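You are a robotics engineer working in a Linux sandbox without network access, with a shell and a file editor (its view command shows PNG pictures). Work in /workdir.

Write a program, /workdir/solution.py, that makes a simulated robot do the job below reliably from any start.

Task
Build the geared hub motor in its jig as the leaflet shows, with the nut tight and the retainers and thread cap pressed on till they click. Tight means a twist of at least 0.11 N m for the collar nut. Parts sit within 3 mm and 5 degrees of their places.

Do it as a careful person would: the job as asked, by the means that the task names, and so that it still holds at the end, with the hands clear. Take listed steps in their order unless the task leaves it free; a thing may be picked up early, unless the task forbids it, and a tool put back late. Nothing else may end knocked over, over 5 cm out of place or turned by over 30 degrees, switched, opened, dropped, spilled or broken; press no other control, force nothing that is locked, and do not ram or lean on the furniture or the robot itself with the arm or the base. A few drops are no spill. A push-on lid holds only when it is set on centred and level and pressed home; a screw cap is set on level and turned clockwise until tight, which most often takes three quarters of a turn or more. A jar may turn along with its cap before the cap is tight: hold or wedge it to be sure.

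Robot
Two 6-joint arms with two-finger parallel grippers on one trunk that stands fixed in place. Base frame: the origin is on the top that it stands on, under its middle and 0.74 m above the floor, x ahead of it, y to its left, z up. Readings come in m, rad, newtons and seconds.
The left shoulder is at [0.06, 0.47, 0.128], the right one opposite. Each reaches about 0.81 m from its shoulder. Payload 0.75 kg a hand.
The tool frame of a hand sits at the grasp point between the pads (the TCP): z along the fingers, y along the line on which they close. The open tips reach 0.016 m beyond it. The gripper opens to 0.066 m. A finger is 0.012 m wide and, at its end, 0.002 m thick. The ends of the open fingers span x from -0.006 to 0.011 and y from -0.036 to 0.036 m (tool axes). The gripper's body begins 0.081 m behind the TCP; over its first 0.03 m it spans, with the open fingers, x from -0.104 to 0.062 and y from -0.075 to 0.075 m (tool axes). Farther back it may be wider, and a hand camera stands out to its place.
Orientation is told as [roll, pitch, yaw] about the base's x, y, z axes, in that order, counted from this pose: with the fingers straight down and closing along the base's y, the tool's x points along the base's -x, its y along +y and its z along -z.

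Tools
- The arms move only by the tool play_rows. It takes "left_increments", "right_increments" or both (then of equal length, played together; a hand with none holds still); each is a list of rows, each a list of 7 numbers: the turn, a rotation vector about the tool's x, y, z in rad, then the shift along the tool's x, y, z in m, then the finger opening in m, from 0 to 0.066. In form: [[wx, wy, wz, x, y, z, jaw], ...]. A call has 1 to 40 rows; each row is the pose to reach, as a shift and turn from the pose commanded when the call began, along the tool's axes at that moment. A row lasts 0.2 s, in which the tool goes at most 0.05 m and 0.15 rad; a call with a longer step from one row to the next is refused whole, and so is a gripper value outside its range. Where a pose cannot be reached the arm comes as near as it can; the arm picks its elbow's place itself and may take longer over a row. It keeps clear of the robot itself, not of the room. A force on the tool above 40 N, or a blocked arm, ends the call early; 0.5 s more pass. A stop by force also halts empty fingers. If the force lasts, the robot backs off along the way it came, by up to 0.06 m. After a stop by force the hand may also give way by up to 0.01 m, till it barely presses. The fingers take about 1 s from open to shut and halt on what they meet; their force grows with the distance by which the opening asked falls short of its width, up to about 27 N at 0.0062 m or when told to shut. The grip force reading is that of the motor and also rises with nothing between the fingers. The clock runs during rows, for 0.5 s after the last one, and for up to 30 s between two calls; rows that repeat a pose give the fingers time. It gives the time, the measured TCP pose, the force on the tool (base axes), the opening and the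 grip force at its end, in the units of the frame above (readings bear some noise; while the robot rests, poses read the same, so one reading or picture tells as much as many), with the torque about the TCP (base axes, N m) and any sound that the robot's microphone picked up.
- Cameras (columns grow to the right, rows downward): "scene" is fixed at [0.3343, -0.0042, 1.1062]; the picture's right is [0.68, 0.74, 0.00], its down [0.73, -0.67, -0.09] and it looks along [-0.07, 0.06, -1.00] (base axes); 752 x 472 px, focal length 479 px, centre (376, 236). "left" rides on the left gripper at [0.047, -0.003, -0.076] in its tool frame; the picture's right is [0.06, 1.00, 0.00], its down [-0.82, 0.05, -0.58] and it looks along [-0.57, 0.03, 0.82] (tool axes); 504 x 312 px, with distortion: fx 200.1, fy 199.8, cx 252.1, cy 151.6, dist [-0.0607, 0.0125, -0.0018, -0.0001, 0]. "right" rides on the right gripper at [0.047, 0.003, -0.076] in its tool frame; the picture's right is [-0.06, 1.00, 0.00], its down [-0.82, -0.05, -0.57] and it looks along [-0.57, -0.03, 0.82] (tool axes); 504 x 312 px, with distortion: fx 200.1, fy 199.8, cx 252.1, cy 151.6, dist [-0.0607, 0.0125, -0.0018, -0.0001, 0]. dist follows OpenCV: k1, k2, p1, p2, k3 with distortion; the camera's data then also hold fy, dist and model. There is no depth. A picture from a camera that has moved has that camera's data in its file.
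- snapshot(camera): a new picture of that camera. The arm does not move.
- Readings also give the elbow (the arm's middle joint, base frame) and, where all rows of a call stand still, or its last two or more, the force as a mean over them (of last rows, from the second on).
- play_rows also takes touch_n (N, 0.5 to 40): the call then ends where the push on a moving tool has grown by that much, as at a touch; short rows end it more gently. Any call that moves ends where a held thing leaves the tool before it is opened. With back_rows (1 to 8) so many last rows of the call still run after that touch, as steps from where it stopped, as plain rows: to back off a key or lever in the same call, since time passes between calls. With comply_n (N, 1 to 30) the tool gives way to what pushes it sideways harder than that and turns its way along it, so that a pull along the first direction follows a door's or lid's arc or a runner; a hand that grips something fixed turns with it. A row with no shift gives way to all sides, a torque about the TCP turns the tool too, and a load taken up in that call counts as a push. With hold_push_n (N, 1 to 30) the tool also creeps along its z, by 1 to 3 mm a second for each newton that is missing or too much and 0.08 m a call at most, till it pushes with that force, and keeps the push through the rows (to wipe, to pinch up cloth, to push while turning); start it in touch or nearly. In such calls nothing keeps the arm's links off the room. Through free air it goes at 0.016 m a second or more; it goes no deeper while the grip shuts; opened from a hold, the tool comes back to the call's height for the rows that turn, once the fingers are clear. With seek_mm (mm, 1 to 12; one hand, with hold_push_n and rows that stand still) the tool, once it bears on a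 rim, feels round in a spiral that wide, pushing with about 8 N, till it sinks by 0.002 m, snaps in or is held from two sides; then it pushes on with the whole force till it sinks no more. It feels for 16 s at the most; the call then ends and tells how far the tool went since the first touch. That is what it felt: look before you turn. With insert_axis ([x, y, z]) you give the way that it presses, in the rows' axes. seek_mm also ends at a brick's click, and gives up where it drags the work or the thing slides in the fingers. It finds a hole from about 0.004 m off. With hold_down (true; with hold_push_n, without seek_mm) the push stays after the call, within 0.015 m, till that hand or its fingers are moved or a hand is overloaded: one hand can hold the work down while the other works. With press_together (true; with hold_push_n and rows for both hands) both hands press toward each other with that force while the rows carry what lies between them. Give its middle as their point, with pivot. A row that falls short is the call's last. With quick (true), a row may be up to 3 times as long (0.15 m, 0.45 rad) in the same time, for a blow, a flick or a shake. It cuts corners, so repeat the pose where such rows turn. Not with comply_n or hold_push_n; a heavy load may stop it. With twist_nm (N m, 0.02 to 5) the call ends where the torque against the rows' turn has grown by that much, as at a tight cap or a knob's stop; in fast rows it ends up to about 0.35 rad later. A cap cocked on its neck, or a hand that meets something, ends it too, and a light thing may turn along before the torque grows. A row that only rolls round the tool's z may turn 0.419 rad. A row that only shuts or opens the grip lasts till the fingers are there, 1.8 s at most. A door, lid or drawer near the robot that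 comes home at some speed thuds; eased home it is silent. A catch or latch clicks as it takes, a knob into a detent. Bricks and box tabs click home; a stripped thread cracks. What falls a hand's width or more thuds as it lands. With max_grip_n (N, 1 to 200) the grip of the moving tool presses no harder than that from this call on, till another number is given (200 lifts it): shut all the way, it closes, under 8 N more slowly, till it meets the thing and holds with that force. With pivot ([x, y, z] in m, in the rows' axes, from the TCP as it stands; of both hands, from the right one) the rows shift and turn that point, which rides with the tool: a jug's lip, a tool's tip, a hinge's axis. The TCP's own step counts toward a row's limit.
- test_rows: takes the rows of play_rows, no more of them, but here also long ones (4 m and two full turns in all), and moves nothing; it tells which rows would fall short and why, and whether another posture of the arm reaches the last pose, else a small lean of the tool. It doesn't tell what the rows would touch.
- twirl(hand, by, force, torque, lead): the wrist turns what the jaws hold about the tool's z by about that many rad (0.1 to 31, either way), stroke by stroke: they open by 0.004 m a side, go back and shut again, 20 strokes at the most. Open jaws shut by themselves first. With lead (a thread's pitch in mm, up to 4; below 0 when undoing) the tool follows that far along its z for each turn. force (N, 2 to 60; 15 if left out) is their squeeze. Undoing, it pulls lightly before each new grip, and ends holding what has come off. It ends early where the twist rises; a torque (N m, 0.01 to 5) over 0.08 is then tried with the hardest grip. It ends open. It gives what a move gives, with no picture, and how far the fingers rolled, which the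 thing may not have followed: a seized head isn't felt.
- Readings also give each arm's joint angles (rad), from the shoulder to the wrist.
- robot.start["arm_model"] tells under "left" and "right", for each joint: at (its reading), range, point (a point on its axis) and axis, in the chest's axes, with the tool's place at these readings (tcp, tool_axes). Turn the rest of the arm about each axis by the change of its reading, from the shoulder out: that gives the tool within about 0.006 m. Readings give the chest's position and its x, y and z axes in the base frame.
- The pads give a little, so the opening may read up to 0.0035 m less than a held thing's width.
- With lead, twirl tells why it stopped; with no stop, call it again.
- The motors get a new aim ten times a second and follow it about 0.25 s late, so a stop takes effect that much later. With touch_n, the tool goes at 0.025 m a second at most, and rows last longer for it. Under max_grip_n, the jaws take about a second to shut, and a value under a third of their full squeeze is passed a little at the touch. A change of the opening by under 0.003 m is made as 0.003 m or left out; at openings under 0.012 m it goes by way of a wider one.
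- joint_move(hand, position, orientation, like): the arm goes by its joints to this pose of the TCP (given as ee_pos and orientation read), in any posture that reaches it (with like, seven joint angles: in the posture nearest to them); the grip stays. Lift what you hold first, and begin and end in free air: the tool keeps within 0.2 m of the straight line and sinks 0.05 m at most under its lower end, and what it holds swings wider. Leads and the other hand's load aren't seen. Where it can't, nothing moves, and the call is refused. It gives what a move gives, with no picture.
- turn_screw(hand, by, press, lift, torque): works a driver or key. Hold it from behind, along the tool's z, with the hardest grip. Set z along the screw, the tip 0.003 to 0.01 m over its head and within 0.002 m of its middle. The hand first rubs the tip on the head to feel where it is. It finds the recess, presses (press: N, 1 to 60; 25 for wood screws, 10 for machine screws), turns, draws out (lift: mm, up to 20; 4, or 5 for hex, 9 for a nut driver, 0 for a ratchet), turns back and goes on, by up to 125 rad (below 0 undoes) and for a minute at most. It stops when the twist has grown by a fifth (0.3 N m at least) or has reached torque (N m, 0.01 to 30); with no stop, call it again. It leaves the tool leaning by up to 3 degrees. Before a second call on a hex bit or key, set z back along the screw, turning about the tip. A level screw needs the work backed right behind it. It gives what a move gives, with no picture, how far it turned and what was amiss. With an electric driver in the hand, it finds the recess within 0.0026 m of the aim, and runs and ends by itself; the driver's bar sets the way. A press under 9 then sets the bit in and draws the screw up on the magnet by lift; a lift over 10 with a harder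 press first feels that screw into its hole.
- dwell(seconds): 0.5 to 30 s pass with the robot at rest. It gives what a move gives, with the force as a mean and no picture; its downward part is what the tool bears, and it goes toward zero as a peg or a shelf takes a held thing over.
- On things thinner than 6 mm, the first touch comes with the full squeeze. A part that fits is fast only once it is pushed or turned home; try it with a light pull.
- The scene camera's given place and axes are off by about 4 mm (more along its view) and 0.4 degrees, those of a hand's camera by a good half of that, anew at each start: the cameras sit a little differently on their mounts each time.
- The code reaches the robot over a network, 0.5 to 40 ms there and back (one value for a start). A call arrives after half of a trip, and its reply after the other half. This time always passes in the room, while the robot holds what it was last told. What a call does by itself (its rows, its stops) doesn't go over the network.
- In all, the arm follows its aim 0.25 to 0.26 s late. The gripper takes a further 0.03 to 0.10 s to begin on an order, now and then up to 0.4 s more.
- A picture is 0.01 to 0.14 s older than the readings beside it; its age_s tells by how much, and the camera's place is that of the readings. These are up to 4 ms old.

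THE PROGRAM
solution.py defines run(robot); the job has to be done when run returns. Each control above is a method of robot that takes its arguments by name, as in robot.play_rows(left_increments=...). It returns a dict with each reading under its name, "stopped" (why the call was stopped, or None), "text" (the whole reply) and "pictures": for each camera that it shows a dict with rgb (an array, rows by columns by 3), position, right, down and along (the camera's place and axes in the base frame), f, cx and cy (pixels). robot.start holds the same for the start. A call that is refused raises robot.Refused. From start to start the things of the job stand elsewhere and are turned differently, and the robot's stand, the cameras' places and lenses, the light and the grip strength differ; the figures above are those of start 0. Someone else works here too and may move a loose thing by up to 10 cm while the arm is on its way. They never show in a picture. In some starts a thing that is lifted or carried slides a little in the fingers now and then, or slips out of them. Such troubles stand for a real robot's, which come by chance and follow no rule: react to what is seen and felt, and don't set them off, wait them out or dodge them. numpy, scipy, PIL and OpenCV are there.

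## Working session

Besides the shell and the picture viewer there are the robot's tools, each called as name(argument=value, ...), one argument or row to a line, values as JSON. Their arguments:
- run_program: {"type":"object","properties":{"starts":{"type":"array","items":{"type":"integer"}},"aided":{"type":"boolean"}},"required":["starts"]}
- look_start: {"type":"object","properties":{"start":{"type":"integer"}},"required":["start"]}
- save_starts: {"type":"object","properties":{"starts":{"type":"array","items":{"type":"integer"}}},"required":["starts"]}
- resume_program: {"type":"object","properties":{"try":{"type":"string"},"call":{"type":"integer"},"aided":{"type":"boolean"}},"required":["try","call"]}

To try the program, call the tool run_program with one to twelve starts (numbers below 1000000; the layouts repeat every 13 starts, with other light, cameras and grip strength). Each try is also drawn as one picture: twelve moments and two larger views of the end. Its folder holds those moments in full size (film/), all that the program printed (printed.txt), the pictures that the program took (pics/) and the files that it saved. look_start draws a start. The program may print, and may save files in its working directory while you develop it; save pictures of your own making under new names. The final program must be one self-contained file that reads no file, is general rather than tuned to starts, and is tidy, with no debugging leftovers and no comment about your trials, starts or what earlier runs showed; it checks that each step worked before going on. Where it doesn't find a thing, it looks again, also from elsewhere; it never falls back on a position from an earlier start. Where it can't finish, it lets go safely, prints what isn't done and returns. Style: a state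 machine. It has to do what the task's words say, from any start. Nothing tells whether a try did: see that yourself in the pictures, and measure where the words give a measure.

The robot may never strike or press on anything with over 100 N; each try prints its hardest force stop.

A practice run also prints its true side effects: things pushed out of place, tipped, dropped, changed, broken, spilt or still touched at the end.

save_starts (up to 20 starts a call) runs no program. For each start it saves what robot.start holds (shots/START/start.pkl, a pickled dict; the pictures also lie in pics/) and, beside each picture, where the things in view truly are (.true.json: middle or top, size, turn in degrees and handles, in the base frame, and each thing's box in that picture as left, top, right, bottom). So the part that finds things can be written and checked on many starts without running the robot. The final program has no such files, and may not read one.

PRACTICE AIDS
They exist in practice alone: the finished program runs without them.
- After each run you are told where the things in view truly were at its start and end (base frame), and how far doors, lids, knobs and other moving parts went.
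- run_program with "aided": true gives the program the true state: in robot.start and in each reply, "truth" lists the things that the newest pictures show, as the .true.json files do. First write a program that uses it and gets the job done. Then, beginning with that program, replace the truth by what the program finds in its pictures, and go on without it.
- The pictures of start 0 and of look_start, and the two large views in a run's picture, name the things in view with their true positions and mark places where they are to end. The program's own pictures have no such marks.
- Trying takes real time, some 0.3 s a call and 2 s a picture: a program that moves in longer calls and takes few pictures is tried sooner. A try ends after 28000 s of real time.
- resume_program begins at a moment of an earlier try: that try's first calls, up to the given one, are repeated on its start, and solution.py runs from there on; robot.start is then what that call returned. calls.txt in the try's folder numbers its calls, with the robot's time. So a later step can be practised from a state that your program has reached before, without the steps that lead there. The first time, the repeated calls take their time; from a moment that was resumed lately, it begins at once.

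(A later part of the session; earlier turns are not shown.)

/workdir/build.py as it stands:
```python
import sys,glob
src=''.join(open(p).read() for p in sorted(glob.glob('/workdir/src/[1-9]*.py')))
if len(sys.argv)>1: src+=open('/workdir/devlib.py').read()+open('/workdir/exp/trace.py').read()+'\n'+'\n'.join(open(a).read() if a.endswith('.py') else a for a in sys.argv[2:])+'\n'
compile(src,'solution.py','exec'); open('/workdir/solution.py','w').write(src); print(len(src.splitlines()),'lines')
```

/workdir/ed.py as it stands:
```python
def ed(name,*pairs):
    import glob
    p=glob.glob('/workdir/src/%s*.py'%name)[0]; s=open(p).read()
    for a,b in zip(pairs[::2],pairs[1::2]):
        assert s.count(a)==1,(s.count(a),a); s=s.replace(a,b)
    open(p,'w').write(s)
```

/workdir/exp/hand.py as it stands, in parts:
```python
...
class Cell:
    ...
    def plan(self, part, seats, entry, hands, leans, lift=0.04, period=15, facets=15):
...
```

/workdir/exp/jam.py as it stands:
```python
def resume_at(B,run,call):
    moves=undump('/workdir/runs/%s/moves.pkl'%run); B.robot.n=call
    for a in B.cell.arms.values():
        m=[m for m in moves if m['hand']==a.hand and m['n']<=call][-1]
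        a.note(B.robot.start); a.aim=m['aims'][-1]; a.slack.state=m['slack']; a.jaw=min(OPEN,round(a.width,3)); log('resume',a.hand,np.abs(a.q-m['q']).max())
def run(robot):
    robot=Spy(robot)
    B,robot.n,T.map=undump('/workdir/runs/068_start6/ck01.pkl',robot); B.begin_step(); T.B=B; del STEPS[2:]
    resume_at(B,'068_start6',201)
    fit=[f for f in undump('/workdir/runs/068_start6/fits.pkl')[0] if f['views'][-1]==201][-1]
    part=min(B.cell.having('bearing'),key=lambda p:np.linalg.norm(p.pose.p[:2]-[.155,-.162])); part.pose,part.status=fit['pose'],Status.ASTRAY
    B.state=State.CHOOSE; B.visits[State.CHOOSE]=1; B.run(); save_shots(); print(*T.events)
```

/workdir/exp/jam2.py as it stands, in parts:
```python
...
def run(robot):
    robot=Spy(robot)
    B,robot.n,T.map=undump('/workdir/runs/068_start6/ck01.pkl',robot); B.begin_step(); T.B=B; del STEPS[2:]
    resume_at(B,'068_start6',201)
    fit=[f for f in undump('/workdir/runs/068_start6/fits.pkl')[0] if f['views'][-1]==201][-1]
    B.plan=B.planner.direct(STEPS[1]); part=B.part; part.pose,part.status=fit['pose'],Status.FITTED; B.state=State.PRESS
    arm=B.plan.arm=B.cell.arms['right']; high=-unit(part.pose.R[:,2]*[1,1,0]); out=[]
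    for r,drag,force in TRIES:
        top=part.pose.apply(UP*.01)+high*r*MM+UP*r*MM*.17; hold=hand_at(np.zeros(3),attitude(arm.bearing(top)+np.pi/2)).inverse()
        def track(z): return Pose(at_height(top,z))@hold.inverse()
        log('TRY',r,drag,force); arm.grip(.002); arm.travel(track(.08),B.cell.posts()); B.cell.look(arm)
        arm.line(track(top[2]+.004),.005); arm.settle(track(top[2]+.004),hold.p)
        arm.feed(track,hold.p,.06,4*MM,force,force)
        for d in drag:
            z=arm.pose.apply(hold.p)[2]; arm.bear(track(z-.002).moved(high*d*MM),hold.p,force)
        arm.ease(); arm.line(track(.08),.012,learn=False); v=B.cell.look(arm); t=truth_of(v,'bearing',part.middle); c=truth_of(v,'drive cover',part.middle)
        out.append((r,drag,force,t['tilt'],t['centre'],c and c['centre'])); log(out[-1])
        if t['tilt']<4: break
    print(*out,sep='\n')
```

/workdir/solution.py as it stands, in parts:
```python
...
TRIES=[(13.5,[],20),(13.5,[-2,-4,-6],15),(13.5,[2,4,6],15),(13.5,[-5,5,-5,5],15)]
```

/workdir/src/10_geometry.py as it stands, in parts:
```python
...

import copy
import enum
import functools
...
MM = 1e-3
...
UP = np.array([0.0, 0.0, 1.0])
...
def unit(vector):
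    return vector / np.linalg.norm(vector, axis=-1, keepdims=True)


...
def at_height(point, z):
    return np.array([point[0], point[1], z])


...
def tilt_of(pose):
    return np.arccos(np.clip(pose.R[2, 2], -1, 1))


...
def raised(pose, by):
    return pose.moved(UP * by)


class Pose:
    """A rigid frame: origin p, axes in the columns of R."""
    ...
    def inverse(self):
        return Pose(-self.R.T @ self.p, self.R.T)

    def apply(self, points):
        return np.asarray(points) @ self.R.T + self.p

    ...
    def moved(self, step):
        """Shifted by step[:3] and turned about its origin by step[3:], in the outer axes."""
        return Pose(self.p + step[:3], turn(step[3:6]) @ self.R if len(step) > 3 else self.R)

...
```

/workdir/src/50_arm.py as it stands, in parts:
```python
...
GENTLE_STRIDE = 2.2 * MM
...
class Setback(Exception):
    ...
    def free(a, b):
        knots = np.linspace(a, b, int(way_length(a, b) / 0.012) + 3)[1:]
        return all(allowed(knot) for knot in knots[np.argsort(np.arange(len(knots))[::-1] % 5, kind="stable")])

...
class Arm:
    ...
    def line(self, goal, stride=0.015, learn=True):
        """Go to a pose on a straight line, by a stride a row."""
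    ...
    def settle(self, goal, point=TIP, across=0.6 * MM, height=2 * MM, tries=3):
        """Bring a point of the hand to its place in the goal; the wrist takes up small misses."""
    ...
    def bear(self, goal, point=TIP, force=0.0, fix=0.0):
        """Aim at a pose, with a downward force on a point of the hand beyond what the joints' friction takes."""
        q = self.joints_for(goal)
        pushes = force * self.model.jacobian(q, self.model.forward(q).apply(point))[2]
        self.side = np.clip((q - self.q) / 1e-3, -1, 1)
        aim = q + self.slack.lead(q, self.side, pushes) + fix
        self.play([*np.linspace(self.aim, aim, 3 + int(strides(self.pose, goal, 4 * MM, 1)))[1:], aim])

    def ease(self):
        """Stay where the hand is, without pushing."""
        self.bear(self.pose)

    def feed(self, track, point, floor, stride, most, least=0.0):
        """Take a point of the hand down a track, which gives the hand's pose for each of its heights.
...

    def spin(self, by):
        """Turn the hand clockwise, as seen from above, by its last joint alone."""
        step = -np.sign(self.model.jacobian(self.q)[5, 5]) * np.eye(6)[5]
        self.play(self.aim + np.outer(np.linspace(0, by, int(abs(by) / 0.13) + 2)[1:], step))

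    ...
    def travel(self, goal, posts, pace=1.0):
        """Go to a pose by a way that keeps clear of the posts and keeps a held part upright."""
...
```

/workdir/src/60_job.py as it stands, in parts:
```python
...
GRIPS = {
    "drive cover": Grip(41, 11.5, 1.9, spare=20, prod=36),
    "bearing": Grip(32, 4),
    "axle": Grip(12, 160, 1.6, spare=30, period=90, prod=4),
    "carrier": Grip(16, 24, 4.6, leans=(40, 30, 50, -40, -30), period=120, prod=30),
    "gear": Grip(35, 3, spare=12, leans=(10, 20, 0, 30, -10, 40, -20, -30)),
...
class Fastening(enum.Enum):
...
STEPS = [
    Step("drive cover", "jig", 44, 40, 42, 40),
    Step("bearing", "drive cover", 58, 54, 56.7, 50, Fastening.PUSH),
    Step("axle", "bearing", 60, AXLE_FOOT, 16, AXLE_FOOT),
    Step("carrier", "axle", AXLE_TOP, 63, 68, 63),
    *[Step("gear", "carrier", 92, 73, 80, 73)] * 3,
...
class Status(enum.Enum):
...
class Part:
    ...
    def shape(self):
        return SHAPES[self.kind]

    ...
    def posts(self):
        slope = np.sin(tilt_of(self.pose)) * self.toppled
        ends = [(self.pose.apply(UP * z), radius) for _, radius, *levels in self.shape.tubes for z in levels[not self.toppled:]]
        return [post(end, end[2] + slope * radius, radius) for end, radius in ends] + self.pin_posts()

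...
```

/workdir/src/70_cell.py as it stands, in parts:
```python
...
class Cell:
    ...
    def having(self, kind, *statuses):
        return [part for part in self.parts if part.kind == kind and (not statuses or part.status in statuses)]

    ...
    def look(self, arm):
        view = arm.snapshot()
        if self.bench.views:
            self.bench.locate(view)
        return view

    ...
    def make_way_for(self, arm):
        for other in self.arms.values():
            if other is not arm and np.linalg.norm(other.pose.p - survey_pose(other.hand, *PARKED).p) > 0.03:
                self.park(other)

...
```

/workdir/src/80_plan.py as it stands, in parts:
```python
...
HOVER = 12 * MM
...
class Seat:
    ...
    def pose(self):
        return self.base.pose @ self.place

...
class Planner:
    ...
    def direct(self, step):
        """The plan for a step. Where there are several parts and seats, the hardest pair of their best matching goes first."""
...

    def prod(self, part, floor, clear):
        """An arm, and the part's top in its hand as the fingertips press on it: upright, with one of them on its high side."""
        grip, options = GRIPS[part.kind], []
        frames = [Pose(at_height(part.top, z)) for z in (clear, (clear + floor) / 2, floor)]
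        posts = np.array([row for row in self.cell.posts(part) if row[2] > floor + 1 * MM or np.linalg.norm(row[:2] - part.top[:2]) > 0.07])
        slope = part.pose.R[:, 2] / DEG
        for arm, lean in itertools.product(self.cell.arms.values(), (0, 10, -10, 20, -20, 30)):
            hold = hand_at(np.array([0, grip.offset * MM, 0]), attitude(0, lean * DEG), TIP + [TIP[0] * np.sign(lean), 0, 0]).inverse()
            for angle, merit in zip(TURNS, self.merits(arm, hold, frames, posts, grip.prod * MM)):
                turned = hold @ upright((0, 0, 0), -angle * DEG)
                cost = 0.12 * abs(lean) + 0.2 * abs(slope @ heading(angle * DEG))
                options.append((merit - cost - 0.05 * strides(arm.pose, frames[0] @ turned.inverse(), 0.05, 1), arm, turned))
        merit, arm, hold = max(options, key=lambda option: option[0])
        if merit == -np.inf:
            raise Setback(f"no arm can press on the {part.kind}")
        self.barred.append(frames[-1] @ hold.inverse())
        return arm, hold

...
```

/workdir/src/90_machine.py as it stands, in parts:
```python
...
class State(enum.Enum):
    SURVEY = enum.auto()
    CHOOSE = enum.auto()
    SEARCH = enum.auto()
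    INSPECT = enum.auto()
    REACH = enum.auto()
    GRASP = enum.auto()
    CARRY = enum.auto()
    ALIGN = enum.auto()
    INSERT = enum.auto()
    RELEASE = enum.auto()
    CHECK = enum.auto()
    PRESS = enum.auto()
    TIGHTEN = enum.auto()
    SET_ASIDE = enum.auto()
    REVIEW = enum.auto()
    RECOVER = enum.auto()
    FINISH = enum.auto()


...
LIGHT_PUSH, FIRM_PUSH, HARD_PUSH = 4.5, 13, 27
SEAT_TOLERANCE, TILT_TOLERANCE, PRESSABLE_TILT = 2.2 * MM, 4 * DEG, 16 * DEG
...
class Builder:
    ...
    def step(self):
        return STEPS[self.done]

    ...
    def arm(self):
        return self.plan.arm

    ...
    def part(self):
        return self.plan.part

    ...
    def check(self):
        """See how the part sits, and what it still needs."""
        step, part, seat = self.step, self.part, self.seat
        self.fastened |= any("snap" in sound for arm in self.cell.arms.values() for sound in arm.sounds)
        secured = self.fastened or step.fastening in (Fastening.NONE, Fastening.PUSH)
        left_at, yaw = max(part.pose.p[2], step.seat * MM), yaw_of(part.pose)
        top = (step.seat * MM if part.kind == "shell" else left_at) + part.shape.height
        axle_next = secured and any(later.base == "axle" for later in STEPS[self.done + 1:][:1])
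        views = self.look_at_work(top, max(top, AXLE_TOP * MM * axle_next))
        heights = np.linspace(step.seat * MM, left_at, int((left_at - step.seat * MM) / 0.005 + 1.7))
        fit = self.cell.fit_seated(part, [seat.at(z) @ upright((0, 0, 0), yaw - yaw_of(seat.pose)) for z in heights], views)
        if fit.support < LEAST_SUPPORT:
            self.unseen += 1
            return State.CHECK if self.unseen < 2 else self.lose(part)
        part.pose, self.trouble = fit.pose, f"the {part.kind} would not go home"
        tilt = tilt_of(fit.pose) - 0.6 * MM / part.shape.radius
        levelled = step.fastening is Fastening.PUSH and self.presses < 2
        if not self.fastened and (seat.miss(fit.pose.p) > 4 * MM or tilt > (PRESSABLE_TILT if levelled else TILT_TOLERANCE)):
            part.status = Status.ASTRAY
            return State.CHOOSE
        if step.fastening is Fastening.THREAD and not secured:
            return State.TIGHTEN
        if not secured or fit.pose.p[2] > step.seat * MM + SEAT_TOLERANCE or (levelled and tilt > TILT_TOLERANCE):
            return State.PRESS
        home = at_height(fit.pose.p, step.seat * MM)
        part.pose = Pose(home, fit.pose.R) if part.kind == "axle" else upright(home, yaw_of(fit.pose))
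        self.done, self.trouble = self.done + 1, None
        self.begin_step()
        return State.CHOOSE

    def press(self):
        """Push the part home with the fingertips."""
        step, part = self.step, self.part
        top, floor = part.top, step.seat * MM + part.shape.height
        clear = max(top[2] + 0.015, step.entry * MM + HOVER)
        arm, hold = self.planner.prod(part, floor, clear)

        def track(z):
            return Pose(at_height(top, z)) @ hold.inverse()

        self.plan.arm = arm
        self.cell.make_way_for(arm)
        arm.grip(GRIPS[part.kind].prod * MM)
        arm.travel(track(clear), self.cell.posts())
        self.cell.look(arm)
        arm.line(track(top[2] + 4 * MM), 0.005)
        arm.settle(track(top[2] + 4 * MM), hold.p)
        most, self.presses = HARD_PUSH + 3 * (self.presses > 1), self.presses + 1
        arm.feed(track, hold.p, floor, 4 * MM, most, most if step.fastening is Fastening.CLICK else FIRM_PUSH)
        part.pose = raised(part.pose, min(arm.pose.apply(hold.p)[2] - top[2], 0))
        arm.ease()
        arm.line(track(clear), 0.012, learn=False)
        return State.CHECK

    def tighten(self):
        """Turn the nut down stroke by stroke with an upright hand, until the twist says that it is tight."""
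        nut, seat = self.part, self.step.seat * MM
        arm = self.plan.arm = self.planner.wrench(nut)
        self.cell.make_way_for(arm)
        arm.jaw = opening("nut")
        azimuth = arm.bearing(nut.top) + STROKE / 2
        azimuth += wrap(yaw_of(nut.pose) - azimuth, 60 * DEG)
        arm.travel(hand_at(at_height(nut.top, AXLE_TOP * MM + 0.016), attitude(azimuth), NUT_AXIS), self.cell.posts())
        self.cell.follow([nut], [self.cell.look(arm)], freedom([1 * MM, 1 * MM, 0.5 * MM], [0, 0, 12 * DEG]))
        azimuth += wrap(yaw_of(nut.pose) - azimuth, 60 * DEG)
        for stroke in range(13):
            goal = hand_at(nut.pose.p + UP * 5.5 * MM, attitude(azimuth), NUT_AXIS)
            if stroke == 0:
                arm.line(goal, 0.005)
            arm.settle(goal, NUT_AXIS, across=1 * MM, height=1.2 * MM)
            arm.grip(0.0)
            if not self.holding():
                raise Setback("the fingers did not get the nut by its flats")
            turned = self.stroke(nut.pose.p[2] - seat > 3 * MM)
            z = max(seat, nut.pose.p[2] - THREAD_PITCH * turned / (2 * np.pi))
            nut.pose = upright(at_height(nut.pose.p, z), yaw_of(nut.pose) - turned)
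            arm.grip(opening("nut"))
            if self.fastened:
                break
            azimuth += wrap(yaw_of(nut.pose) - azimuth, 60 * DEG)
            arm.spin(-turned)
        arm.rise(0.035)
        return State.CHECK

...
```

resume_program(
  try="068_start6",
  call=201,
  aided=true,
)

```text
start 6: the program ran to its end; ended at 522 s after 84 calls; force stops 0; side effects: none; picture: runs/070_start6/film.png
truly, at the start (base frame, m): drive cover middle [0.288, -0.176, 0.009], turned 98.0 degrees; sealed bearing middle [0.155, -0.162, 0.005], turned 82.0 degrees; long axle middle [0.065, -0.285, 0.101], turned 90.0 degrees; planet carrier middle [0.301, -0.304, 0.019], turned 87.0 degrees; planet gear middle [0.18, -0.222, 0.006], turned 87.0 degrees; planet gear middle [0.215, -0.283, 0.006], turned 80.0 degrees; planet gear middle [0.249, -0.391, 0.006], turned 109.0 degrees; rotor bell middle [0.065, -0.2, 0.034], turned 90.0 degrees; small stator middle [0.322, 0.105, 0.019], turned 84.0 degrees; hub shell middle [0.006, 0.179, 0.046], turned 71.0 degrees; top cover middle [0.279, 0.258, 0.008], turned 93.0 degrees; sealed bearing middle [0.19, 0.134, 0.005], turned 63.0 degrees; dust seal middle [0.181, 0.232, 0.005], turned 108.0 degrees; brass spacer middle [0.041, 0.308, 0.007], turned 81.0 degrees; thick washer middle [0.2, 0.375, 0.016], turned 90.0 degrees; gear retainer middle [0.305, -0.056, 0.005], turned 86.0 degrees
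truly, at the end (base frame, m): drive cover middle [0.17, -0.01, 0.049], turned 128.0 degrees; sealed bearing middle [0.17, -0.01, 0.055], turned 95.0 degrees; planet carrier middle [0.301, -0.304, 0.019], turned 87.0 degrees; planet gear middle [0.18, -0.222, 0.006], turned 87.0 degrees; planet gear middle [0.215, -0.283, 0.006], turned 80.0 degrees; planet gear middle [0.249, -0.391, 0.006], turned 109.0 degrees; rotor bell middle [0.065, -0.2, 0.034], turned 90.0 degrees; small stator middle [0.322, 0.105, 0.019], turned 84.0 degrees; hub shell middle [0.006, 0.179, 0.046], turned 71.0 degrees; top cover middle [0.279, 0.258, 0.008], turned 93.0 degrees; sealed bearing middle [0.19, 0.134, 0.005], turned 63.0 degrees; dust seal middle [0.181, 0.232, 0.005], turned 108.0 degrees; brass spacer middle [0.041, 0.308, 0.007], turned 81.0 degrees; thick washer middle [0.2, 0.375, 0.016], turned 90.0 degrees; gear retainer middle [0.305, -0.056, 0.005], turned 86.0 degrees; gear retainer middle [0.357, -0.035, 0.005], turned 124.0 degrees
(13.5, [], 20, 10, [0.17, -0.01, 0.058], [0.17, -0.01, 0.049])
(13.5, [-2, -4, -6], 15, 10, [0.17, -0.011, 0.058], [0.17, -0.01, 0.049])
(13.5, [2, 4, 6], 15, 10, [0.17, -0.01, 0.058], [0.17, -0.01, 0.049])
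(13.5, [-5, 5, -5, 5], 15, 0, [0.17, -0.01, 0.055], [0.17, -0.01, 0.049])
```

```bash
cd /workdir && grep -v "look" runs/070_start6/log.txt | sed 's/  */ /g; s/T .*//' | awk '/TRY/{n++} n>=2' | cut -c1-80
```

```text
TRY 13.5 [-2, -4, -6] 15
 226 tip [-0. 12.9 84.6] F [-0.2 1.1 -1.9] 
 227 tip [-0.6 12.6 84.1] F [0. 0.5 1.1] 
 229 tip [-0.4 13.6 72.8] F [-0.6 0. 1.2] 
 230 tip [-0.6 11.9 70.7] F [0. 0.5 1.2] 
 231 tip [-0.7 11.7 66.9] F [-1.8 -4. 0. ] 
 232 tip [-0.3 13.7 65.7] F [ 0.1 1.2 10.8] 
 233 tip [-0.3 13.7 65.7] F [-0.3 -2.5 9.3] 
 234 tip [-0.6 11.9 65.5] F [0.3 0.5 2.7] 
 235 tip [-0.6 11.9 65.4] F [-0.4 0.1 3.8] 
 236 tip [-0.5 12. 65.2] F [ 0.4 0.4 13.5] 
 237 tip [-0.6 12.1 65.2] F [-0.2 -1.4 13.3] 
 238 tip [-0.6 12.1 65.2] F [-1.3 -3.1 14. ] 
 239 tip [-0.6 12.1 65.2] F [-1.2 -1.7 15.4] 
 240 tip [-0.6 11.9 65.2] F [ 0.9 7.4 13.1] 
 241 tip [-1. 11.1 65.4] F [ 0.3 7.2 10.9] 
 242 tip [-1. 9.8 65.5] F [ 2.3 11.6 12.2] 
 243 tip [-0.9 10.7 65.8] F [1.4 1.1 3. ] 
 244 tip [ 0.4 12.9 80.3] F [-0.2 -5. 0.2] 
(13.5, [-2, -4, -6], 15, 10, [0.17, -0.011, 0.058], [0.17, -0.01, 0.049])
TRY 13.5 [2, 4, 6] 15
 246 tip [ 0.3 12.9 80.4] F [-0.9 -5.1 -0.9] 
 247 tip [-1. 12.7 80.5] F [-0.8 -4.6 -0.6] 
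 249 tip [ 0.2 13.5 70.6] F [-0.1 0.6 1.9] 
 250 tip [-0.6 11.7 70.6] F [-0.7 -1.9 -0.4] 
 251 tip [ 0.1 11.9 67.7] F [0.6 0.8 1.7] 
 252 tip [-0. 12.3 65.5] F [-0.7 1.4 9.5] 
 253 tip [ 0. 12.5 65.5] F [ 0.5 -0.2 13.6] 
 254 tip [ 0. 12.1 65.5] F [ 0.8 -0.6 9.7] 
 255 tip [ 0. 12.1 65.5] F [ 0.2 0.3 10.2] 
 256 tip [-0. 12.3 65.5] F [ 0.2 2.6 15. ] 
 257 tip [ 0.1 12.6 65.5] F [-0.3 -7.9 16.6] 
 258 tip [ 0.2 13.7 65.4] F [-0.4 -8.6 16.2] 
 259 tip [ 0.2 13.8 65.4] F [ -1.4 -10.4 17.9] 
 260 tip [ 0.2 13.4 65.4] F [1.4 2.5 2.6] 
 261 tip [-0.9 10.6 80. ] F [ 0. 0.4 -3.2] 
(13.5, [2, 4, 6], 15, 10, [0.17, -0.01, 0.058], [0.17, -0.01, 0.049])
TRY 13.5 [-5, 5, -5, 5] 15
 263 tip [-0.8 10.8 80.5] F [ 0.7 0.3 -3.3] 
 264 tip [-1.7 11.7 80.4] F [-0.3 -3.6 -0.2] 
 266 tip [-1.4 10.9 69.4] F [-0.5 0.1 2. ] 
 267 tip [-0.4 11.9 69.6] F [0. 1.7 0.3] 
 268 tip [-1.6 12.3 66.7] F [-1.1 -2.2 0.2] 
 269 tip [-1.5 12.8 65.5] F [-1. 0.4 5.7] 
 270 tip [-1.4 12.9 64.2] F [0. 0.6 5.5] 
 271 tip [-1.3 13. 64. ] F [-1.1 0.5 6.9] 
 272 tip [-1.3 12.9 63.9] F [-0.3 -0.1 4.1] 
 273 tip [-1.3 12.9 63.9] F [-0.8 2. 6.7] 
 274 tip [-1.5 12.7 63.4] F [-0.1 3.7 10. ] 
 275 tip [-1.3 13. 61. ] F [ 0. 3.3 10.2] 
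 276 tip [-1.1 13.1 60.6] F [-0.1 3.8 11.6] 
 277 tip [-1.2 13. 60.6] F [ 0.4 2.3 13.8] 
 278 tip [-1.2 12.9 60.6] F [ 0.8 6.6 18.2] 
 279 tip [-1.3 12.1 60.4] F [ 0.9 10.8 14. ] 
 280 tip [-0.6 14.2 60.2] F [-2.2 -9.2 16.5] 
 281 tip [-1.4 11.6 60.4] F [ 1.1 10.9 14.2] 
 282 tip [-0.8 13.6 60.5] F [-1.6 -9.4 16.5] 
 283 tip [-0.7 13.8 60.5] F [-0.1 1.8 0.6] 
 284 tip [-1. 12.7 79.9] F [ 0.3 -0.1 -1.6] 
(13.5, [-5, 5, -5, 5], 15, 0, [0.17, -0.01, 0.055], [0.17, -0.01, 0.049])
```

```bash
cd /workdir && python - <<'E'
s=open('exp/jam2.py').read()
s=s.replace("for r,drag,force in TRIES:","side=np.cross(UP,high)\n    for r,drag,force in TRIES:").replace("moved(high*d*MM)","moved((high*d.real+side*d.imag)*MM)").replace("for d in drag:","for d in map(complex,drag):")
open('exp/jam2.py','w').write(s)
E
python build.py dev exp/jam2.py "TRIES=[(13.5,[5j,-5j,5j,-5j],12),(13.5,[],15),(13.5,[3,6],12),(13.5,[],15),(13.5,[-5,5,-5,5],12),(13.5,[],15)]"
```

```text
2704 lines
```

resume_program(
  try="068_start6",
  call=201,
  aided=true,
)

```text
start 6: the program ran to its end; ended at 527 s after 90 calls; force stops 0; side effects: none; picture: runs/071_start6/film.png
truly, at the start (base frame, m): drive cover middle [0.288, -0.176, 0.009], turned 98.0 degrees; sealed bearing middle [0.155, -0.162, 0.005], turned 82.0 degrees; long axle middle [0.065, -0.285, 0.101], turned 90.0 degrees; planet carrier middle [0.301, -0.304, 0.019], turned 87.0 degrees; planet gear middle [0.18, -0.222, 0.006], turned 87.0 degrees; planet gear middle [0.215, -0.283, 0.006], turned 80.0 degrees; planet gear middle [0.249, -0.391, 0.006], turned 109.0 degrees; rotor bell middle [0.065, -0.2, 0.034], turned 90.0 degrees; small stator middle [0.322, 0.105, 0.019], turned 84.0 degrees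; hub shell middle [0.006, 0.179, 0.046], turned 71.0 degrees; top cover middle [0.279, 0.258, 0.008], turned 93.0 degrees; sealed bearing middle [0.19, 0.134, 0.005], turned 63.0 degrees; dust seal middle [0.181, 0.232, 0.005], turned 108.0 degrees; brass spacer middle [0.041, 0.308, 0.007], turned 81.0 degrees; thick washer middle [0.2, 0.375, 0.016], turned 90.0 degrees; gear retainer middle [0.305, -0.056, 0.005], turned 86.0 degrees
truly, at the end (base frame, m): drive cover middle [0.17, -0.01, 0.049], turned 128.0 degrees; sealed bearing middle [0.17, -0.009, 0.055], turned 96.0 degrees; long axle middle [0.065, -0.285, 0.101], turned 90.0 degrees; planet carrier middle [0.301, -0.304, 0.019], turned 87.0 degrees; planet gear middle [0.18, -0.222, 0.006], turned 87.0 degrees; planet gear middle [0.215, -0.283, 0.006], turned 80.0 degrees; planet gear middle [0.249, -0.391, 0.006], turned 109.0 degrees; rotor bell middle [0.065, -0.2, 0.034], turned 90.0 degrees; small stator middle [0.322, 0.105, 0.019], turned 84.0 degrees; hub shell middle [0.006, 0.179, 0.046], turned 71.0 degrees; top cover middle [0.279, 0.258, 0.008], turned 93.0 degrees; sealed bearing middle [0.19, 0.134, 0.005], turned 63.0 degrees; dust seal middle [0.181, 0.232, 0.005], turned 108.0 degrees; brass spacer middle [0.041, 0.308, 0.007], turned 81.0 degrees; thick washer middle [0.2, 0.375, 0.016], turned 90.0 degrees; gear retainer middle [0.305, -0.056, 0.005], turned 86.0 degrees
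(13.5, [5j, (-0-5j), 5j, (-0-5j)], 12, 10, [0.17, -0.01, 0.058], [0.17, -0.01, 0.049])
(13.5, [], 15, 10, [0.17, -0.01, 0.058], [0.17, -0.01, 0.049])
(13.5, [3, 6], 12, 10, [0.17, -0.01, 0.058], [0.17, -0.01, 0.049])
(13.5, [], 15, 10, [0.17, -0.01, 0.058], [0.17, -0.01, 0.049])
(13.5, [-5, 5, -5, 5], 12, 0, [0.17, -0.009, 0.055], [0.17, -0.01, 0.049])
```

```bash
cd /workdir && grep -v "look" runs/071_start6/log.txt | sed 's/  */ /g; s/T .*//' | cut -c1-80 | tail -n 45
```

```text
 247 tip [-0.9 12. 66.4] F [0.1 0.2 1.4] 
 248 tip [-0.8 12.2 65.6] F [0.2 0.7 4.9] 
 249 tip [-0.8 12.2 65.7] F [-1.6 -3.3 1.3] 
 250 tip [-0.8 12.2 65.6] F [-0.2 -1.9 6.3] 
 251 tip [-0.8 12.2 65.6] F [-0.7 -1.9 9. ] 
 252 tip [-0.9 12.2 65.6] F [ 0. -1.7 13.5] 
 253 tip [-0.8 12.8 65.4] F [ -1.3 -10. 12.9] 
 254 tip [-0.9 13.4 65.4] F [ -2.5 -14.4 16. ] 
 255 tip [-0.8 12.3 65.2] F [ 0.2 -0.4 2.1] 
 256 tip [ 0.7 12. 81.2] F [ 0. 2.1 -2.4] 
(13.5, [3, 6], 12, 10, [0.17, -0.01, 0.058], [0.17, -0.01, 0.049])
TRY 13.5 [] 15
 258 tip [ 1. 11.9 81.2] F [-0.1 2.2 -1.3] 
 259 tip [-0.9 10.6 77.6] F [ 0. -1.4 0.2] 
 261 tip [-1.2 11.5 71.4] F [0. 0.4 1.1] 
 262 tip [-1. 11.8 69.8] F [-0.6 -2.1 -0.6] 
 263 tip [-1.3 12. 66.3] F [-0.5 -1.3 0.8] 
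 264 tip [-1.2 12.2 65.3] F [-0.4 -1.1 6.4] 
 265 tip [-1. 12.6 65.3] F [-0.9 -2. 11.1] 
 266 tip [-1.1 12.5 65.2] F [-0.6 -2. 7.4] 
 267 tip [-1.2 12.4 65.2] F [-0.2 1.1 8.4] 
 268 tip [-1.1 12.4 65.2] F [ 0.6 3.4 12.4] 
 269 tip [-1.1 12.4 65.2] F [ 0. 2.9 12.7] 
 270 tip [-1.2 12.3 65.2] F [-0.9 1.2 17. ] 
 271 tip [-1.1 12.5 65.2] F [1.2 3.7 4.1] 
 272 tip [-0.9 11.8 79.6] F [-0.1 0.7 -2.3] 
(13.5, [], 15, 10, [0.17, -0.01, 0.058], [0.17, -0.01, 0.049])
TRY 13.5 [-5, 5, -5, 5] 12
 274 tip [-1. 11.8 79.7] F [-0.5 0.6 -2.3] 
 275 tip [-0.6 11.7 79.7] F [-1.8 -2.5 0. ] 
 277 tip [-1.4 11.1 70.2] F [-0.3 0.6 1.6] 
 278 tip [-1.4 12.3 69.5] F [0.9 2.2 0.1] 
 279 tip [-0.9 11.8 69. ] F [-0.1 2.6 0.6] 
 280 tip [-1.2 10.9 65.6] F [-1.2 -3.9 2.9] 
 281 tip [-0.9 12.1 65.4] F [-0.5 -1.8 6.7] 
 282 tip [-0.9 12.1 65.4] F [-0.4 -1.3 5.5] 
 283 tip [-0.8 12.3 65.3] F [0.2 0.3 9.9] 
 284 tip [-0.7 12.5 65.3] F [ 0.4 -0.2 13.4] 
 285 tip [-0.9 10.6 65.1] F [ 1.3 10.4 9.8] 
 286 tip [-0.4 13.6 60.3] F [-1.2 -8.4 7.7] 
 287 tip [-1. 11.1 60.3] F [ 1.1 10.6 11.1] 
 288 tip [-0.5 13. 60.4] F [ -1.9 -12. 14.3] 
 289 tip [-0.4 13.1 60.4] F [ 0.2 2.6 -0.1] 
 290 tip [-1.1 11.1 80.6] F [-1.1 0.1 -1.7] 
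(13.5, [-5, 5, -5, 5], 12, 0, [0.17, -0.009, 0.055], [0.17, -0.01, 0.049])
```

```bash
cd /workdir && cat > t93.py <<'E'
from ed import ed
ed('50',
'''    def spin(self, by):
''','''    def rock(self, track, point, way, force):
        """Lean to and fro on what a point of the hand pushes on, until it gives."""
        z = self.pose.apply(point)[2]
        for side in (1, -1) * 3:
            self.bear(track(z - GENTLE_STRIDE).moved(side * way), point, force)
            if z - self.pose.apply(point)[2] > 1 * MM:
                break

    def spin(self, by):
''')
ed('90',
'''        levelled = step.fastening is Fastening.PUSH and self.presses < 2
''','''        levelled = step.fastening is Fastening.PUSH and (self.presses < 3 or step.base != "axle")
''',
'''        """Push the part home with the fingertips."""''','''        """Push the part home with the fingertips. One that has wedged at a slant in its pocket is first rocked free."""''',
'''        most, self.presses = HARD_PUSH + 3 * (self.presses > 1), self.presses + 1
''','''        if step.base == "drive cover" and tilt_of(part.pose) > TILT_TOLERANCE:
            arm.feed(track, hold.p, floor, GENTLE_STRIDE, FIRM_PUSH - 3)
            if arm.pose.apply(hold.p)[2] > floor + 3 * MM:
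                arm.rock(track, hold.p, (5 + self.presses / 2) * MM * unit(at_height(part.pose.R[:, 2], 0)), FIRM_PUSH)
        most, self.presses = HARD_PUSH + 3 * (self.presses > 1), self.presses + 1
''')
s=open('exp/jam.py').read()
s=s.replace("part=min(B.cell.having('bearing'),key=lambda p:np.linalg.norm(p.pose.p[:2]-[.155,-.162])); part.pose,part.status=fit['pose'],Status.ASTRAY","B.plan=B.planner.direct(STEPS[1]); part=B.part; part.pose,part.status=fit['pose'],Status.FITTED").replace("B.state=State.CHOOSE","B.state=State.PRESS")
open('exp/jam.py','w').write(s)
E
python t93.py; python build.py dev exp/jam.py
```

```text
2702 lines
```

resume_program(
  try="068_start6",
  call=201,
  aided=true,
)

```text
start 6: the program ran to its end; ended at 579 s after 109 calls; force stops 1, the hardest at 54 N; side effects: none; picture: runs/072_start6/film.png
truly, at the start (base frame, m): drive cover middle [0.288, -0.176, 0.009], turned 98.0 degrees; sealed bearing middle [0.155, -0.162, 0.005], turned 82.0 degrees; long axle middle [0.065, -0.285, 0.101], turned 90.0 degrees; planet carrier middle [0.301, -0.304, 0.019], turned 87.0 degrees; planet gear middle [0.18, -0.222, 0.006], turned 87.0 degrees; planet gear middle [0.215, -0.283, 0.006], turned 80.0 degrees; planet gear middle [0.249, -0.391, 0.006], turned 109.0 degrees; rotor bell middle [0.065, -0.2, 0.034], turned 90.0 degrees; small stator middle [0.322, 0.105, 0.019], turned 84.0 degrees; hub shell middle [0.006, 0.179, 0.046], turned 71.0 degrees; top cover middle [0.279, 0.258, 0.008], turned 93.0 degrees; sealed bearing middle [0.19, 0.134, 0.005], turned 63.0 degrees; dust seal middle [0.181, 0.232, 0.005], turned 108.0 degrees; brass spacer middle [0.041, 0.308, 0.007], turned 81.0 degrees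; thick washer middle [0.2, 0.375, 0.016], turned 90.0 degrees; gear retainer middle [0.305, -0.056, 0.005], turned 86.0 degrees
truly, at the end (base frame, m): drive cover middle [0.17, -0.01, 0.049], turned 128.0 degrees; sealed bearing middle [0.17, -0.01, 0.055], turned 96.0 degrees; long axle middle [0.065, -0.285, 0.101], turned 90.0 degrees; planet carrier middle [0.301, -0.304, 0.019], turned 87.0 degrees; planet gear middle [0.18, -0.222, 0.006], turned 87.0 degrees; planet gear middle [0.215, -0.283, 0.006], turned 80.0 degrees; planet gear middle [0.249, -0.391, 0.006], turned 109.0 degrees; rotor bell middle [0.065, -0.2, 0.034], turned 90.0 degrees; small stator middle [0.322, 0.105, 0.019], turned 84.0 degrees; hub shell middle [0.006, 0.179, 0.046], turned 71.0 degrees; top cover middle [0.279, 0.258, 0.008], turned 93.0 degrees; sealed bearing middle [0.19, 0.134, 0.005], turned 63.0 degrees; dust seal middle [0.181, 0.232, 0.005], turned 108.0 degrees; brass spacer middle [0.041, 0.308, 0.007], turned 81.0 degrees; thick washer middle [0.2, 0.375, 0.016], turned 90.0 degrees; gear retainer middle [0.305, -0.056, 0.005], turned 86.0 degrees
The hub motor is built.
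1pres 1pres:FORCE
```

```bash
cd /workdir && grep -v "look" runs/072_start6/log.txt | sed 's/  */ /g; s/ T [-0-9.]* / /' | cut -c1-110 | head -n 60
```

```text
resume left 0.0018824797248542247
resume right 0.001089775984716601
PRESS 1 bearing call 201 real 1
 202 tip [ -7. -2.9 105.7] F [0.3 0. 0.5] w 19.2 
 203 tip [ 0. 1.8 84. ] F [-1. -4.4 -0.5] w 19.2 
 205 tip [ 0. 1. 73.1] F [-0.9 -1. 1.2] w 19.2 
 206 tip [-0.4 -1.2 70.7] F [-0.1 0.9 0.9] w 19.2 
 207 tip [ 0.3 -0.9 70.8] F [-0.9 -4.1 -1.5] w 19.2 
 208 tip [ 0.9 0.8 71.9] F [-1.1 -4.3 -1.7] w 19.2 
 209 tip [-0.4 -0.9 72.6] F [-1.3 -4.2 -0.3] w 19.2 
 210 tip [-0.3 -0.7 73. ] F [-0.9 -2.7 -0.6] w 19.2 
 211 tip [ 0.6 -1.5 73.1] F [ 0.5 -0.8 0.6] w 19.2 
 212 tip [-0.6 -3.4 69.4] F [-0.1 1.6 1.4] w 19.2 
 213 tip [-0. -2.3 65.8] F [-0.4 0.1 1.9] w 19.2 
 214 tip [-0. -2. 65.2] F [0.6 3.9 2.5] w 19.2 
 215 tip [ 0. -1.7 65.2] F [-1.6 -5. 3.6] w 18.9 
 216 tip [ 0. -1.5 65.3] F [-0.8 -3.3 1. ] w 19.2 
 217 tip [-0. -1.3 65.3] F [-1.4 -4.6 4.6] w 19.2 
 218 tip [ 0. -1. 65.2] F [-0.3 1.1 14.3] w 18.9 
 219 tip [-0.3 -4.1 64.7] F [1.7 7. 8.7] w 19.8 
 220 tip [-0.2 -2.7 64.6] F [ -3.1 -15.4 14.5] w 17.0 
 221 tip [-0.4 -4.3 64.7] F [0.9 7.2 9.6] w 19.8 
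 222 tip [-0.7 -2.4 64.7] F [ -3. -17.4 16.3] w 16.4 
 223 tip [ 0. -4.6 64.7] F [1.4 6.9 8.6] w 19.8 
 224 tip [-0.3 -2.7 65. ] F [ -3.9 -16.9 14. ] w 16.7 
 225 tip [ 0.5 -0.5 65.5] F [0.6 4.7 1.1] w 19.2 
 226 tip [ 0.6 -0.1 67.8] F [-1.7 -4.1 -0.6] w 19.2 
 227 tip [-0.2 -1.1 67.1] F [-1.3 -3.2 -1. ] w 19.2 
 228 tip [ 0.4 -1.1 65.2] F [-0.1 0.1 4.3] w 19.2 
 229 tip [ 0.4 -0.7 65.2] F [ 0. -0.9 11.1] w 18.6 
 230 tip [ 0.4 -0.9 65.2] F [ 0.3 -1.2 9.7] w 18.9 
 231 tip [ 0.4 -1. 65.1] F [ 0.4 1. 12.1] w 19.2 
 232 tip [ 0.4 -1.2 65.1] F [-0.1 0. 9.7] w 19.5 
 233 tip [ 0.4 -1.1 65.1] F [ 0.4 2.3 15.6] w 19.2 
 234 tip [ 0.4 -1. 65.2] F [ 0.5 0.7 18.6] w 19.2 
 235 tip [ 0.4 -1.1 65.2] F [ 1.6 2.6 20.1] w 19.5 
 236 tip [ 0.4 -1.2 65.2] F [ 0.5 0.9 20.7] w 19.5 
 237 tip [ 0.3 -1.1 65.2] F [-0.9 0. 26.3] w 19.5 
 238 tip [ 0.3 -1. 65.1] F [ 0.5 1.8 34.3] w 19.2 
 239 tip [ 0.5 -1. 65.2] F [0.1 0. 2.9] w 18.9 
 240 tip [ 0.9 -0.9 80.6] F [ 0.8 0.5 -2.3] w 19.2 
CHECK 1 bearing call 240 t 474 real 63
 fit bearing s0.70 at [169.8 -9.8 53.2] d [-0.1 -0.3 0.5] [3.5 0.2 0. ] tilt 3.5 ERR [-0.1 -0.6 0.2] tilt 10
 fit bearing s0.85 at [169.8 -8.9 52.9] d [ 0. 0.8 -0.3] [ 5.1 0.5 -0. ] tilt 8.6 ERR [-0. -0.2 -0.1] tilt 10
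PRESS 1 bearing call 244 t 0 real 69
 245 tip [ 2.3 -7.1 100.4] F [ 0.2 -1.2 0.8] w 19.2 
 246 tip [ 0.9 -1. 79.6] F [ 1.5 4.2 -0.7] w 19.2 
 248 tip [ 1. -0.3 68.8] F [-0.6 -0.3 2.1] w 19.2 
 249 tip [ 0.9 -0.7 68.1] F [0. 0.3 1.1] w 19.2 
 250 tip [ 0.4 -1.7 68. ] F [ 0.2 -0.5 -1.3] w 19.2 
 251 tip [ 0.3 -0.6 66.4] F [-0.4 0.7 1.7] w 19.2 
 252 tip [ 0.4 -1.4 65.3] F [0.4 1.4 4. ] w 19.5 
 253 tip [ 0.4 -1.4 65.2] F [-0.2 -0.7 5.3] w 19.2 
 254 tip [ 0.4 -1.4 65.2] F [-0.9 -0.7 4.8] w 19.2 
 255 tip [ 0.4 -1.2 65.1] F [ 0.4 -2.2 8.8] w 18.9 
 256 tip [ 0.4 -1.1 65.1] F [-0.2 -1.5 13.3] w 18.6 
 257 tip [ 0. -3.8 64.4] F [ 1.8 7. 11.8] w 20.1 
 258 tip [-0.2 -2.3 64.7] F [ -2.2 -14.4 18.4] w 16.7 
 259 tip [-0.4 -5.3 64.5] F [ 1.5 7.1 11.7] w 19.8 
 260 tip [-0.4 -4. 64.6] F [ -2.5 -16.2 17.5] w 16.7 
```

```bash
cd /workdir && grep -v "look" runs/072_start6/log.txt | sed 's/  */ /g; s/ T [-0-9.]* / /' | cut -c1-130 | tail -n +61 | head -n 52
```

```text
 261 tip [-0.4 -5.3 64.3] F [ 1.3 5.6 13. ] w 19.8 
 262 tip [-0.2 -3.7 64.7] F [ -3. -18.5 17.9] w 16.1 
 263 tip [ 0.4 -1.7 64.9] F [1.6 2.1 4.2] w 18.9 
 264 tip [ 0.5 -1.8 65.1] F [-1.2 -6.2 1.6] w 18.9 
 265 tip [ 0.4 -1.6 65.1] F [-0.6 -6.2 4.4] w 18.9 
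 266 tip [ 0.4 -1.5 65. ] F [-0.2 -2.3 14.1] w 18.6 
 267 tip [ 0.4 -1.5 65. ] F [-0.7 -5.3 13.7] w 18.6 
 268 tip [ 0.3 -1.5 65. ] F [-0.9 -5.3 15.7] w 18.6 
 269 tip [ 0.3 -1.5 65. ] F [-0.1 -4.7 24.4] w 18.6 
 270 tip [ 0.3 -1.6 65. ] F [-1. -4.8 19. ] w 18.9 
 271 tip [ 0.3 -1.3 65. ] F [-0.3 -3.5 30.6] w 18.3 
 272 tip [ 0.4 -1.7 65. ] F [0.7 2.2 4.1] w 18.9 
 273 tip [-0.1 -2.1 76.3] F [ 0. 0.3 -2.6] w 19.2 
CHECK 1 bearing call 273 t 519 real 123
 fit bearing s0.70 at [169.9 -9.7 53.1] d [-0.1 -0.2 0.1] [ 3.8 -0.1 0. ] tilt 3.8 ERR [-0.1 -0.5 0.1] tilt 10
 fit bearing s0.87 at [169.9 -8.8 52.8] d [ 0. 0.9 -0.2] [5.1 0.1 0. ] tilt 8.9 ERR [-0. -0.1 -0.2] tilt 10
PRESS 1 bearing call 277 t 0 real 131
 278 tip [-7.3 -6.4 98.2] F [-1.2 -1.8 0.4] w 18.9 
 279 tip [ 0.1 -2.3 77.5] F [-1.5 -4.2 -0.2] w 18.9 
 281 tip [-0.2 -2.4 66.6] F [0. 0.4 2.3] w 18.9 
 282 tip [-0.2 -1.1 66.6] F [0. 2.2 0. ] w 18.9 
 283 tip [-0.8 -0.9 65.1] F [-0.9 -3.6 -0.8] w 18.9 
 284 tip [-0.8 -0.6 64.9] F [ 0.3 0.2 10.7] w 18.3 
 285 tip [-0.8 -0.6 64.8] F [-1.3 -2.3 12. ] w 18.3 
 286 tip [-1.1 -4.6 64.3] F [ 1.6 6.4 11.7] w 19.8 
 287 tip [-0.8 -2.6 64.6] F [ -3.4 -19.2 19.6] w 15.8 
 288 tip [-1.2 -5.4 64.4] F [ 1.4 7.3 12.1] w 19.8 
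 289 tip [-1.2 -3.1 64.5] F [ -4.3 -19.6 18.3] w 15.5 
 290 tip [-0.9 -5.1 64.2] F [ 1.2 4.4 13.4] w 19.2 
 291 tip [-1.1 -3.1 64.6] F [ -5.6 -19.5 18.4] w 15.8 
 292 tip [ 0.1 -0.3 65.2] F [-0.1 1.9 3.9] w 18.6 
 293 tip [ 0.1 -0.4 65.4] F [-2. -5.1 2.4] w 18.9 
 294 tip [ 0.1 -0.4 65.2] F [0.4 1.4 9.5] w 18.9 
 295 tip [ 0.1 -0.3 65.2] F [-0.8 0.8 14.9] w 18.6 
 296 tip [ 0.1 -0.4 65.2] F [ 0.9 0.5 14.5] w 18.9 
 297 tip [-0. -0.7 65.2] F [ 0.9 3. 15.4] w 19.5 
 298 tip [-0. -0.7 65.2] F [ 0.1 2.6 18. ] w 19.5 
 299 tip [-0. -0.7 65.2] F [-0.2 -1. 21.2] w 19.5 
 300 tip [-0. -0.7 65.3] F [-0.5 0.3 23.7] w 19.5 
 301 tip [-0. -0.8 65.2] F [ 1.2 2. 25.7] w 19.8 
 302 tip [-0.1 -0.8 65.2] F [ 0.1 3. 28.4] w 19.8 
 303 tip [-0.3 -2.4 60.6] F [-0.1 -3.1 0. ] w 19.2 
 SETBACK the right arm was stopped: stopped in row 3 (right hand): the force on the tool passed its limit at 54 N (the readings ar
RECOVER 1 bearing call 303 t 563 real 180
 304 tip [-0.3 -2.7 92.4] F [ 0.7 1.1 -3. ] w 18.9 
CHECK 1 bearing call 304 t 564 real 181
 fit bearing s0.96 at [169.8 -10.2 50.1] d [-0.1 -0.7 0.1] [-0.5 -0. 0. ] tilt 0.5 ERR [-0.2 -0.7 0.1] tilt 0
 fit bearing s0.96 at [169.8 -10.3 50.1] d [-0. -0.1 0. ] [-0.3 -0.1 -0. ] tilt 0.8 ERR [-0.2 -0.7 0.1] tilt 0
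CHOOSE 2 bearing call 308 t 0 real 187
```

```bash
cd /workdir && cat > t93.py <<'E'
from ed import ed
s=open('src/90_machine.py').read()
a=s.index('    def press(self):'); b=s.index('    def tighten(self):')
s=s[:a]+'''    @contextlib.contextmanager
    def fingertips_over(self, spot, jaw):
        """Bring the fingertips just over a spot on the part, and away afterwards. Gives their track, their middle and their floor."""
        part, floor = self.part, self.step.seat * MM + self.part.shape.height
        clear = max(spot[2] + 0.015, self.step.entry * MM + HOVER)
        arm, hold = self.planner.prod(part, spot, jaw, floor, clear)

        def track(z):
            return Pose(at_height(spot, z)) @ hold.inverse()

        self.plan.arm = arm
        self.cell.make_way_for(arm)
        arm.grip(jaw)
        arm.travel(track(clear), self.cell.posts())
        self.cell.look(arm)
        arm.line(track(spot[2] + 4 * MM), 0.005)
        arm.settle(track(spot[2] + 4 * MM), hold.p)
        yield track, hold.p, floor
        part.pose = raised(part.pose, min(arm.pose.apply(hold.p)[2] - spot[2], 0))
        arm.ease()
        arm.line(track(clear), 0.012, learn=False)

    def level(self):
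        """Rock a part free that has wedged at a slant in its pocket, with the fingertips together on its high side."""
        part = self.part
        downhill = unit(np.cross(part.pose.R[:, 2], np.cross(part.pose.R[:, 2], UP)))
        with self.fingertips_over(part.top - (part.shape.radius - 2.5 * MM) * downhill, 2 * MM) as (track, tips, floor):
            self.arm.feed(track, tips, floor, 4 * MM, FIRM_PUSH)
            if self.arm.pose.apply(tips)[2] > floor + 3 * MM:
                self.arm.rock(track, tips, 5 * MM * at_height(downhill, 0), FIRM_PUSH)
        return State.CHECK

    def press(self):
        """Push the part home with the fingertips."""
        most, self.presses = HARD_PUSH + 3 * (self.presses > 0), self.presses + 1
        with self.fingertips_over(self.part.top, GRIPS[self.part.kind].prod * MM) as way:
            self.arm.feed(*way, 4 * MM, most, most if self.step.fastening is Fastening.CLICK else FIRM_PUSH)
        return State.CHECK

'''+s[b:]
open('src/90_machine.py','w').write(s)
ed('90','''    PRESS = enum.auto()
''','''    LEVEL = enum.auto()
    PRESS = enum.auto()
''',
'''        if step.fastening is Fastening.THREAD and not secured:
''','''        if levelled and tilt > TILT_TOLERANCE and step.base != "axle":
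            return State.LEVEL
        if step.fastening is Fastening.THREAD and not secured:
''')
ed('80','''    def prod(self, part, floor, clear):
        """An arm, and the part's top in its hand as the fingertips press on it: upright, with one of them on its high side."""
        grip, options = GRIPS[part.kind], []
        frames = [Pose(at_height(part.top, z))''','''    def prod(self, part, spot, jaw, floor, clear):
        """An arm, and a spot of the part in its hand as the fingertips press there: upright, with one of them on the high side."""
        grip, options = GRIPS[part.kind], []
        frames = [Pose(at_height(spot, z))''','grip.prod * MM)):','jaw)):')
ed('10','import copy\n','import contextlib\nimport copy\n')
s=open('exp/jam.py').read().replace("State.PRESS","State.LEVEL"); open('exp/jam.py','w').write(s)
E
python t93.py; python build.py dev exp/jam.py; head -30 src/10_geometry.py
```

```text
2717 lines
"""Builds the geared hub motor in its jig.

The hand cameras first survey the bench. The stains on its top tie the views together and show how far each arm truly lies from
its readings; the parts are found by their colours and placed by their outlines. A state machine then takes the leaflet's steps:
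each part is gripped, measured in the fingers, felt into its seat and checked in new pictures. Retainers and cap are pressed till
they click, the nut is turned till the twist says that it is tight, and a part that is gone from its place is searched for.
"""

import contextlib
import copy
import enum
import functools
import itertools
from dataclasses import dataclass

import cv2
import numpy as np
from scipy.spatial.transform import Rotation

MM = 1e-3
DEG = np.pi / 180
UP = np.array([0.0, 0.0, 1.0])
HANDS = ("left", "right")
JOINTS = [0, 1, 3, 4, 5, 6]
FINGERS_DOWN = np.diag([-1.0, 1.0, -1.0])


# ---------------------------------------------------------------- geometry

def turn(vector):
```

resume_program(
  try="068_start6",
  call=201,
  aided=true,
)

```text
start 6: the program ran to its end; ended at 536 s after 76 calls; force stops 0; side effects: none; picture: runs/073_start6/film.png
truly, at the start (base frame, m): drive cover middle [0.288, -0.176, 0.009], turned 98.0 degrees; sealed bearing middle [0.155, -0.162, 0.005], turned 82.0 degrees; long axle middle [0.065, -0.285, 0.101], turned 90.0 degrees; planet carrier middle [0.301, -0.304, 0.019], turned 87.0 degrees; planet gear middle [0.18, -0.222, 0.006], turned 87.0 degrees; planet gear middle [0.215, -0.283, 0.006], turned 80.0 degrees; planet gear middle [0.249, -0.391, 0.006], turned 109.0 degrees; rotor bell middle [0.065, -0.2, 0.034], turned 90.0 degrees; small stator middle [0.322, 0.105, 0.019], turned 84.0 degrees; hub shell middle [0.006, 0.179, 0.046], turned 71.0 degrees; top cover middle [0.279, 0.258, 0.008], turned 93.0 degrees; sealed bearing middle [0.19, 0.134, 0.005], turned 63.0 degrees; dust seal middle [0.181, 0.232, 0.005], turned 108.0 degrees; brass spacer middle [0.041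, 0.308, 0.007], turned 81.0 degrees; thick washer middle [0.2, 0.375, 0.016], turned 90.0 degrees; gear retainer middle [0.305, -0.056, 0.005], turned 86.0 degrees
truly, at the end (base frame, m): drive cover middle [0.17, -0.01, 0.049], turned 129.0 degrees; sealed bearing middle [0.17, -0.01, 0.055], turned 96.0 degrees; long axle middle [0.065, -0.285, 0.101], turned 90.0 degrees; planet carrier middle [0.301, -0.304, 0.019], turned 87.0 degrees; planet gear middle [0.18, -0.222, 0.006], turned 87.0 degrees; planet gear middle [0.215, -0.283, 0.006], turned 80.0 degrees; planet gear middle [0.249, -0.391, 0.006], turned 109.0 degrees; rotor bell middle [0.065, -0.2, 0.034], turned 90.0 degrees; small stator middle [0.322, 0.105, 0.019], turned 84.0 degrees; hub shell middle [0.006, 0.179, 0.046], turned 71.0 degrees; top cover middle [0.279, 0.258, 0.008], turned 93.0 degrees; sealed bearing middle [0.19, 0.134, 0.005], turned 63.0 degrees; dust seal middle [0.181, 0.232, 0.005], turned 108.0 degrees; brass spacer middle [0.041, 0.308, 0.007], turned 81.0 degrees; thick washer middle [0.2, 0.375, 0.016], turned 90.0 degrees; gear retainer middle [0.305, -0.056, 0.005], turned 86.0 degrees
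The hub motor is built.
```

```bash
cd /workdir && grep -v "look" runs/073_start6/log.txt | sed 's/  */ /g; s/ T [-0-9.]* / /' | cut -c1-110 | head -n 60
```

```text
resume left 0.0018824797248542247
resume right 0.001089775984716601
LEVEL 1 bearing call 201 real 1
CHECK 1 bearing call 226 t 457 real 43
 fit bearing s0.78 at [170. -9.4 52.8] d [0.1 0.1 0. ] [ 4.2 -0.1 -0. ] tilt 4.2 ERR [ 0.1 -0.2 -0.2] tilt 10
 fit bearing s0.92 at [170. -8.6 52.6] d [ 0. 0.8 -0.2] [4.7 0.4 0. ] tilt 8.9 ERR [ 0.1 0.2 -0.5] tilt 10
LEVEL 1 bearing call 230 t 0 real 50
CHECK 1 bearing call 251 t 494 real 87
 fit bearing s0.68 at [169.8 -9.5 52.8] d [-0.1 0. 0.2] [3.5 0. 0. ] tilt 3.5 ERR [-0.2 -0.3 -0.2] tilt 10
 fit bearing s0.86 at [169.8 -8.6 52.5] d [ 0. 0.9 -0.3] [5.3 0.6 0. ] tilt 8.8 ERR [-0.1 0.1 -0.6] tilt 10
LEVEL 1 bearing call 255 t 0 real 94
CHECK 1 bearing call 271 t 522 real 116
 fit bearing s0.91 at [169.8 -9.3 50. ] d [-0.1 0.2 0. ] [-0.4 0.1 -0. ] tilt 0.4 ERR [-0.1 0.2 0. ] tilt 0
 fit bearing s0.91 at [169.8 -9.3 50.1] d [-0. -0. 0.] [-0.3 -0.1 0. ] tilt 0.7 ERR [-0.1 0.2 0.1] tilt 0
CHOOSE 2 bearing call 275 t 0 real 122
```

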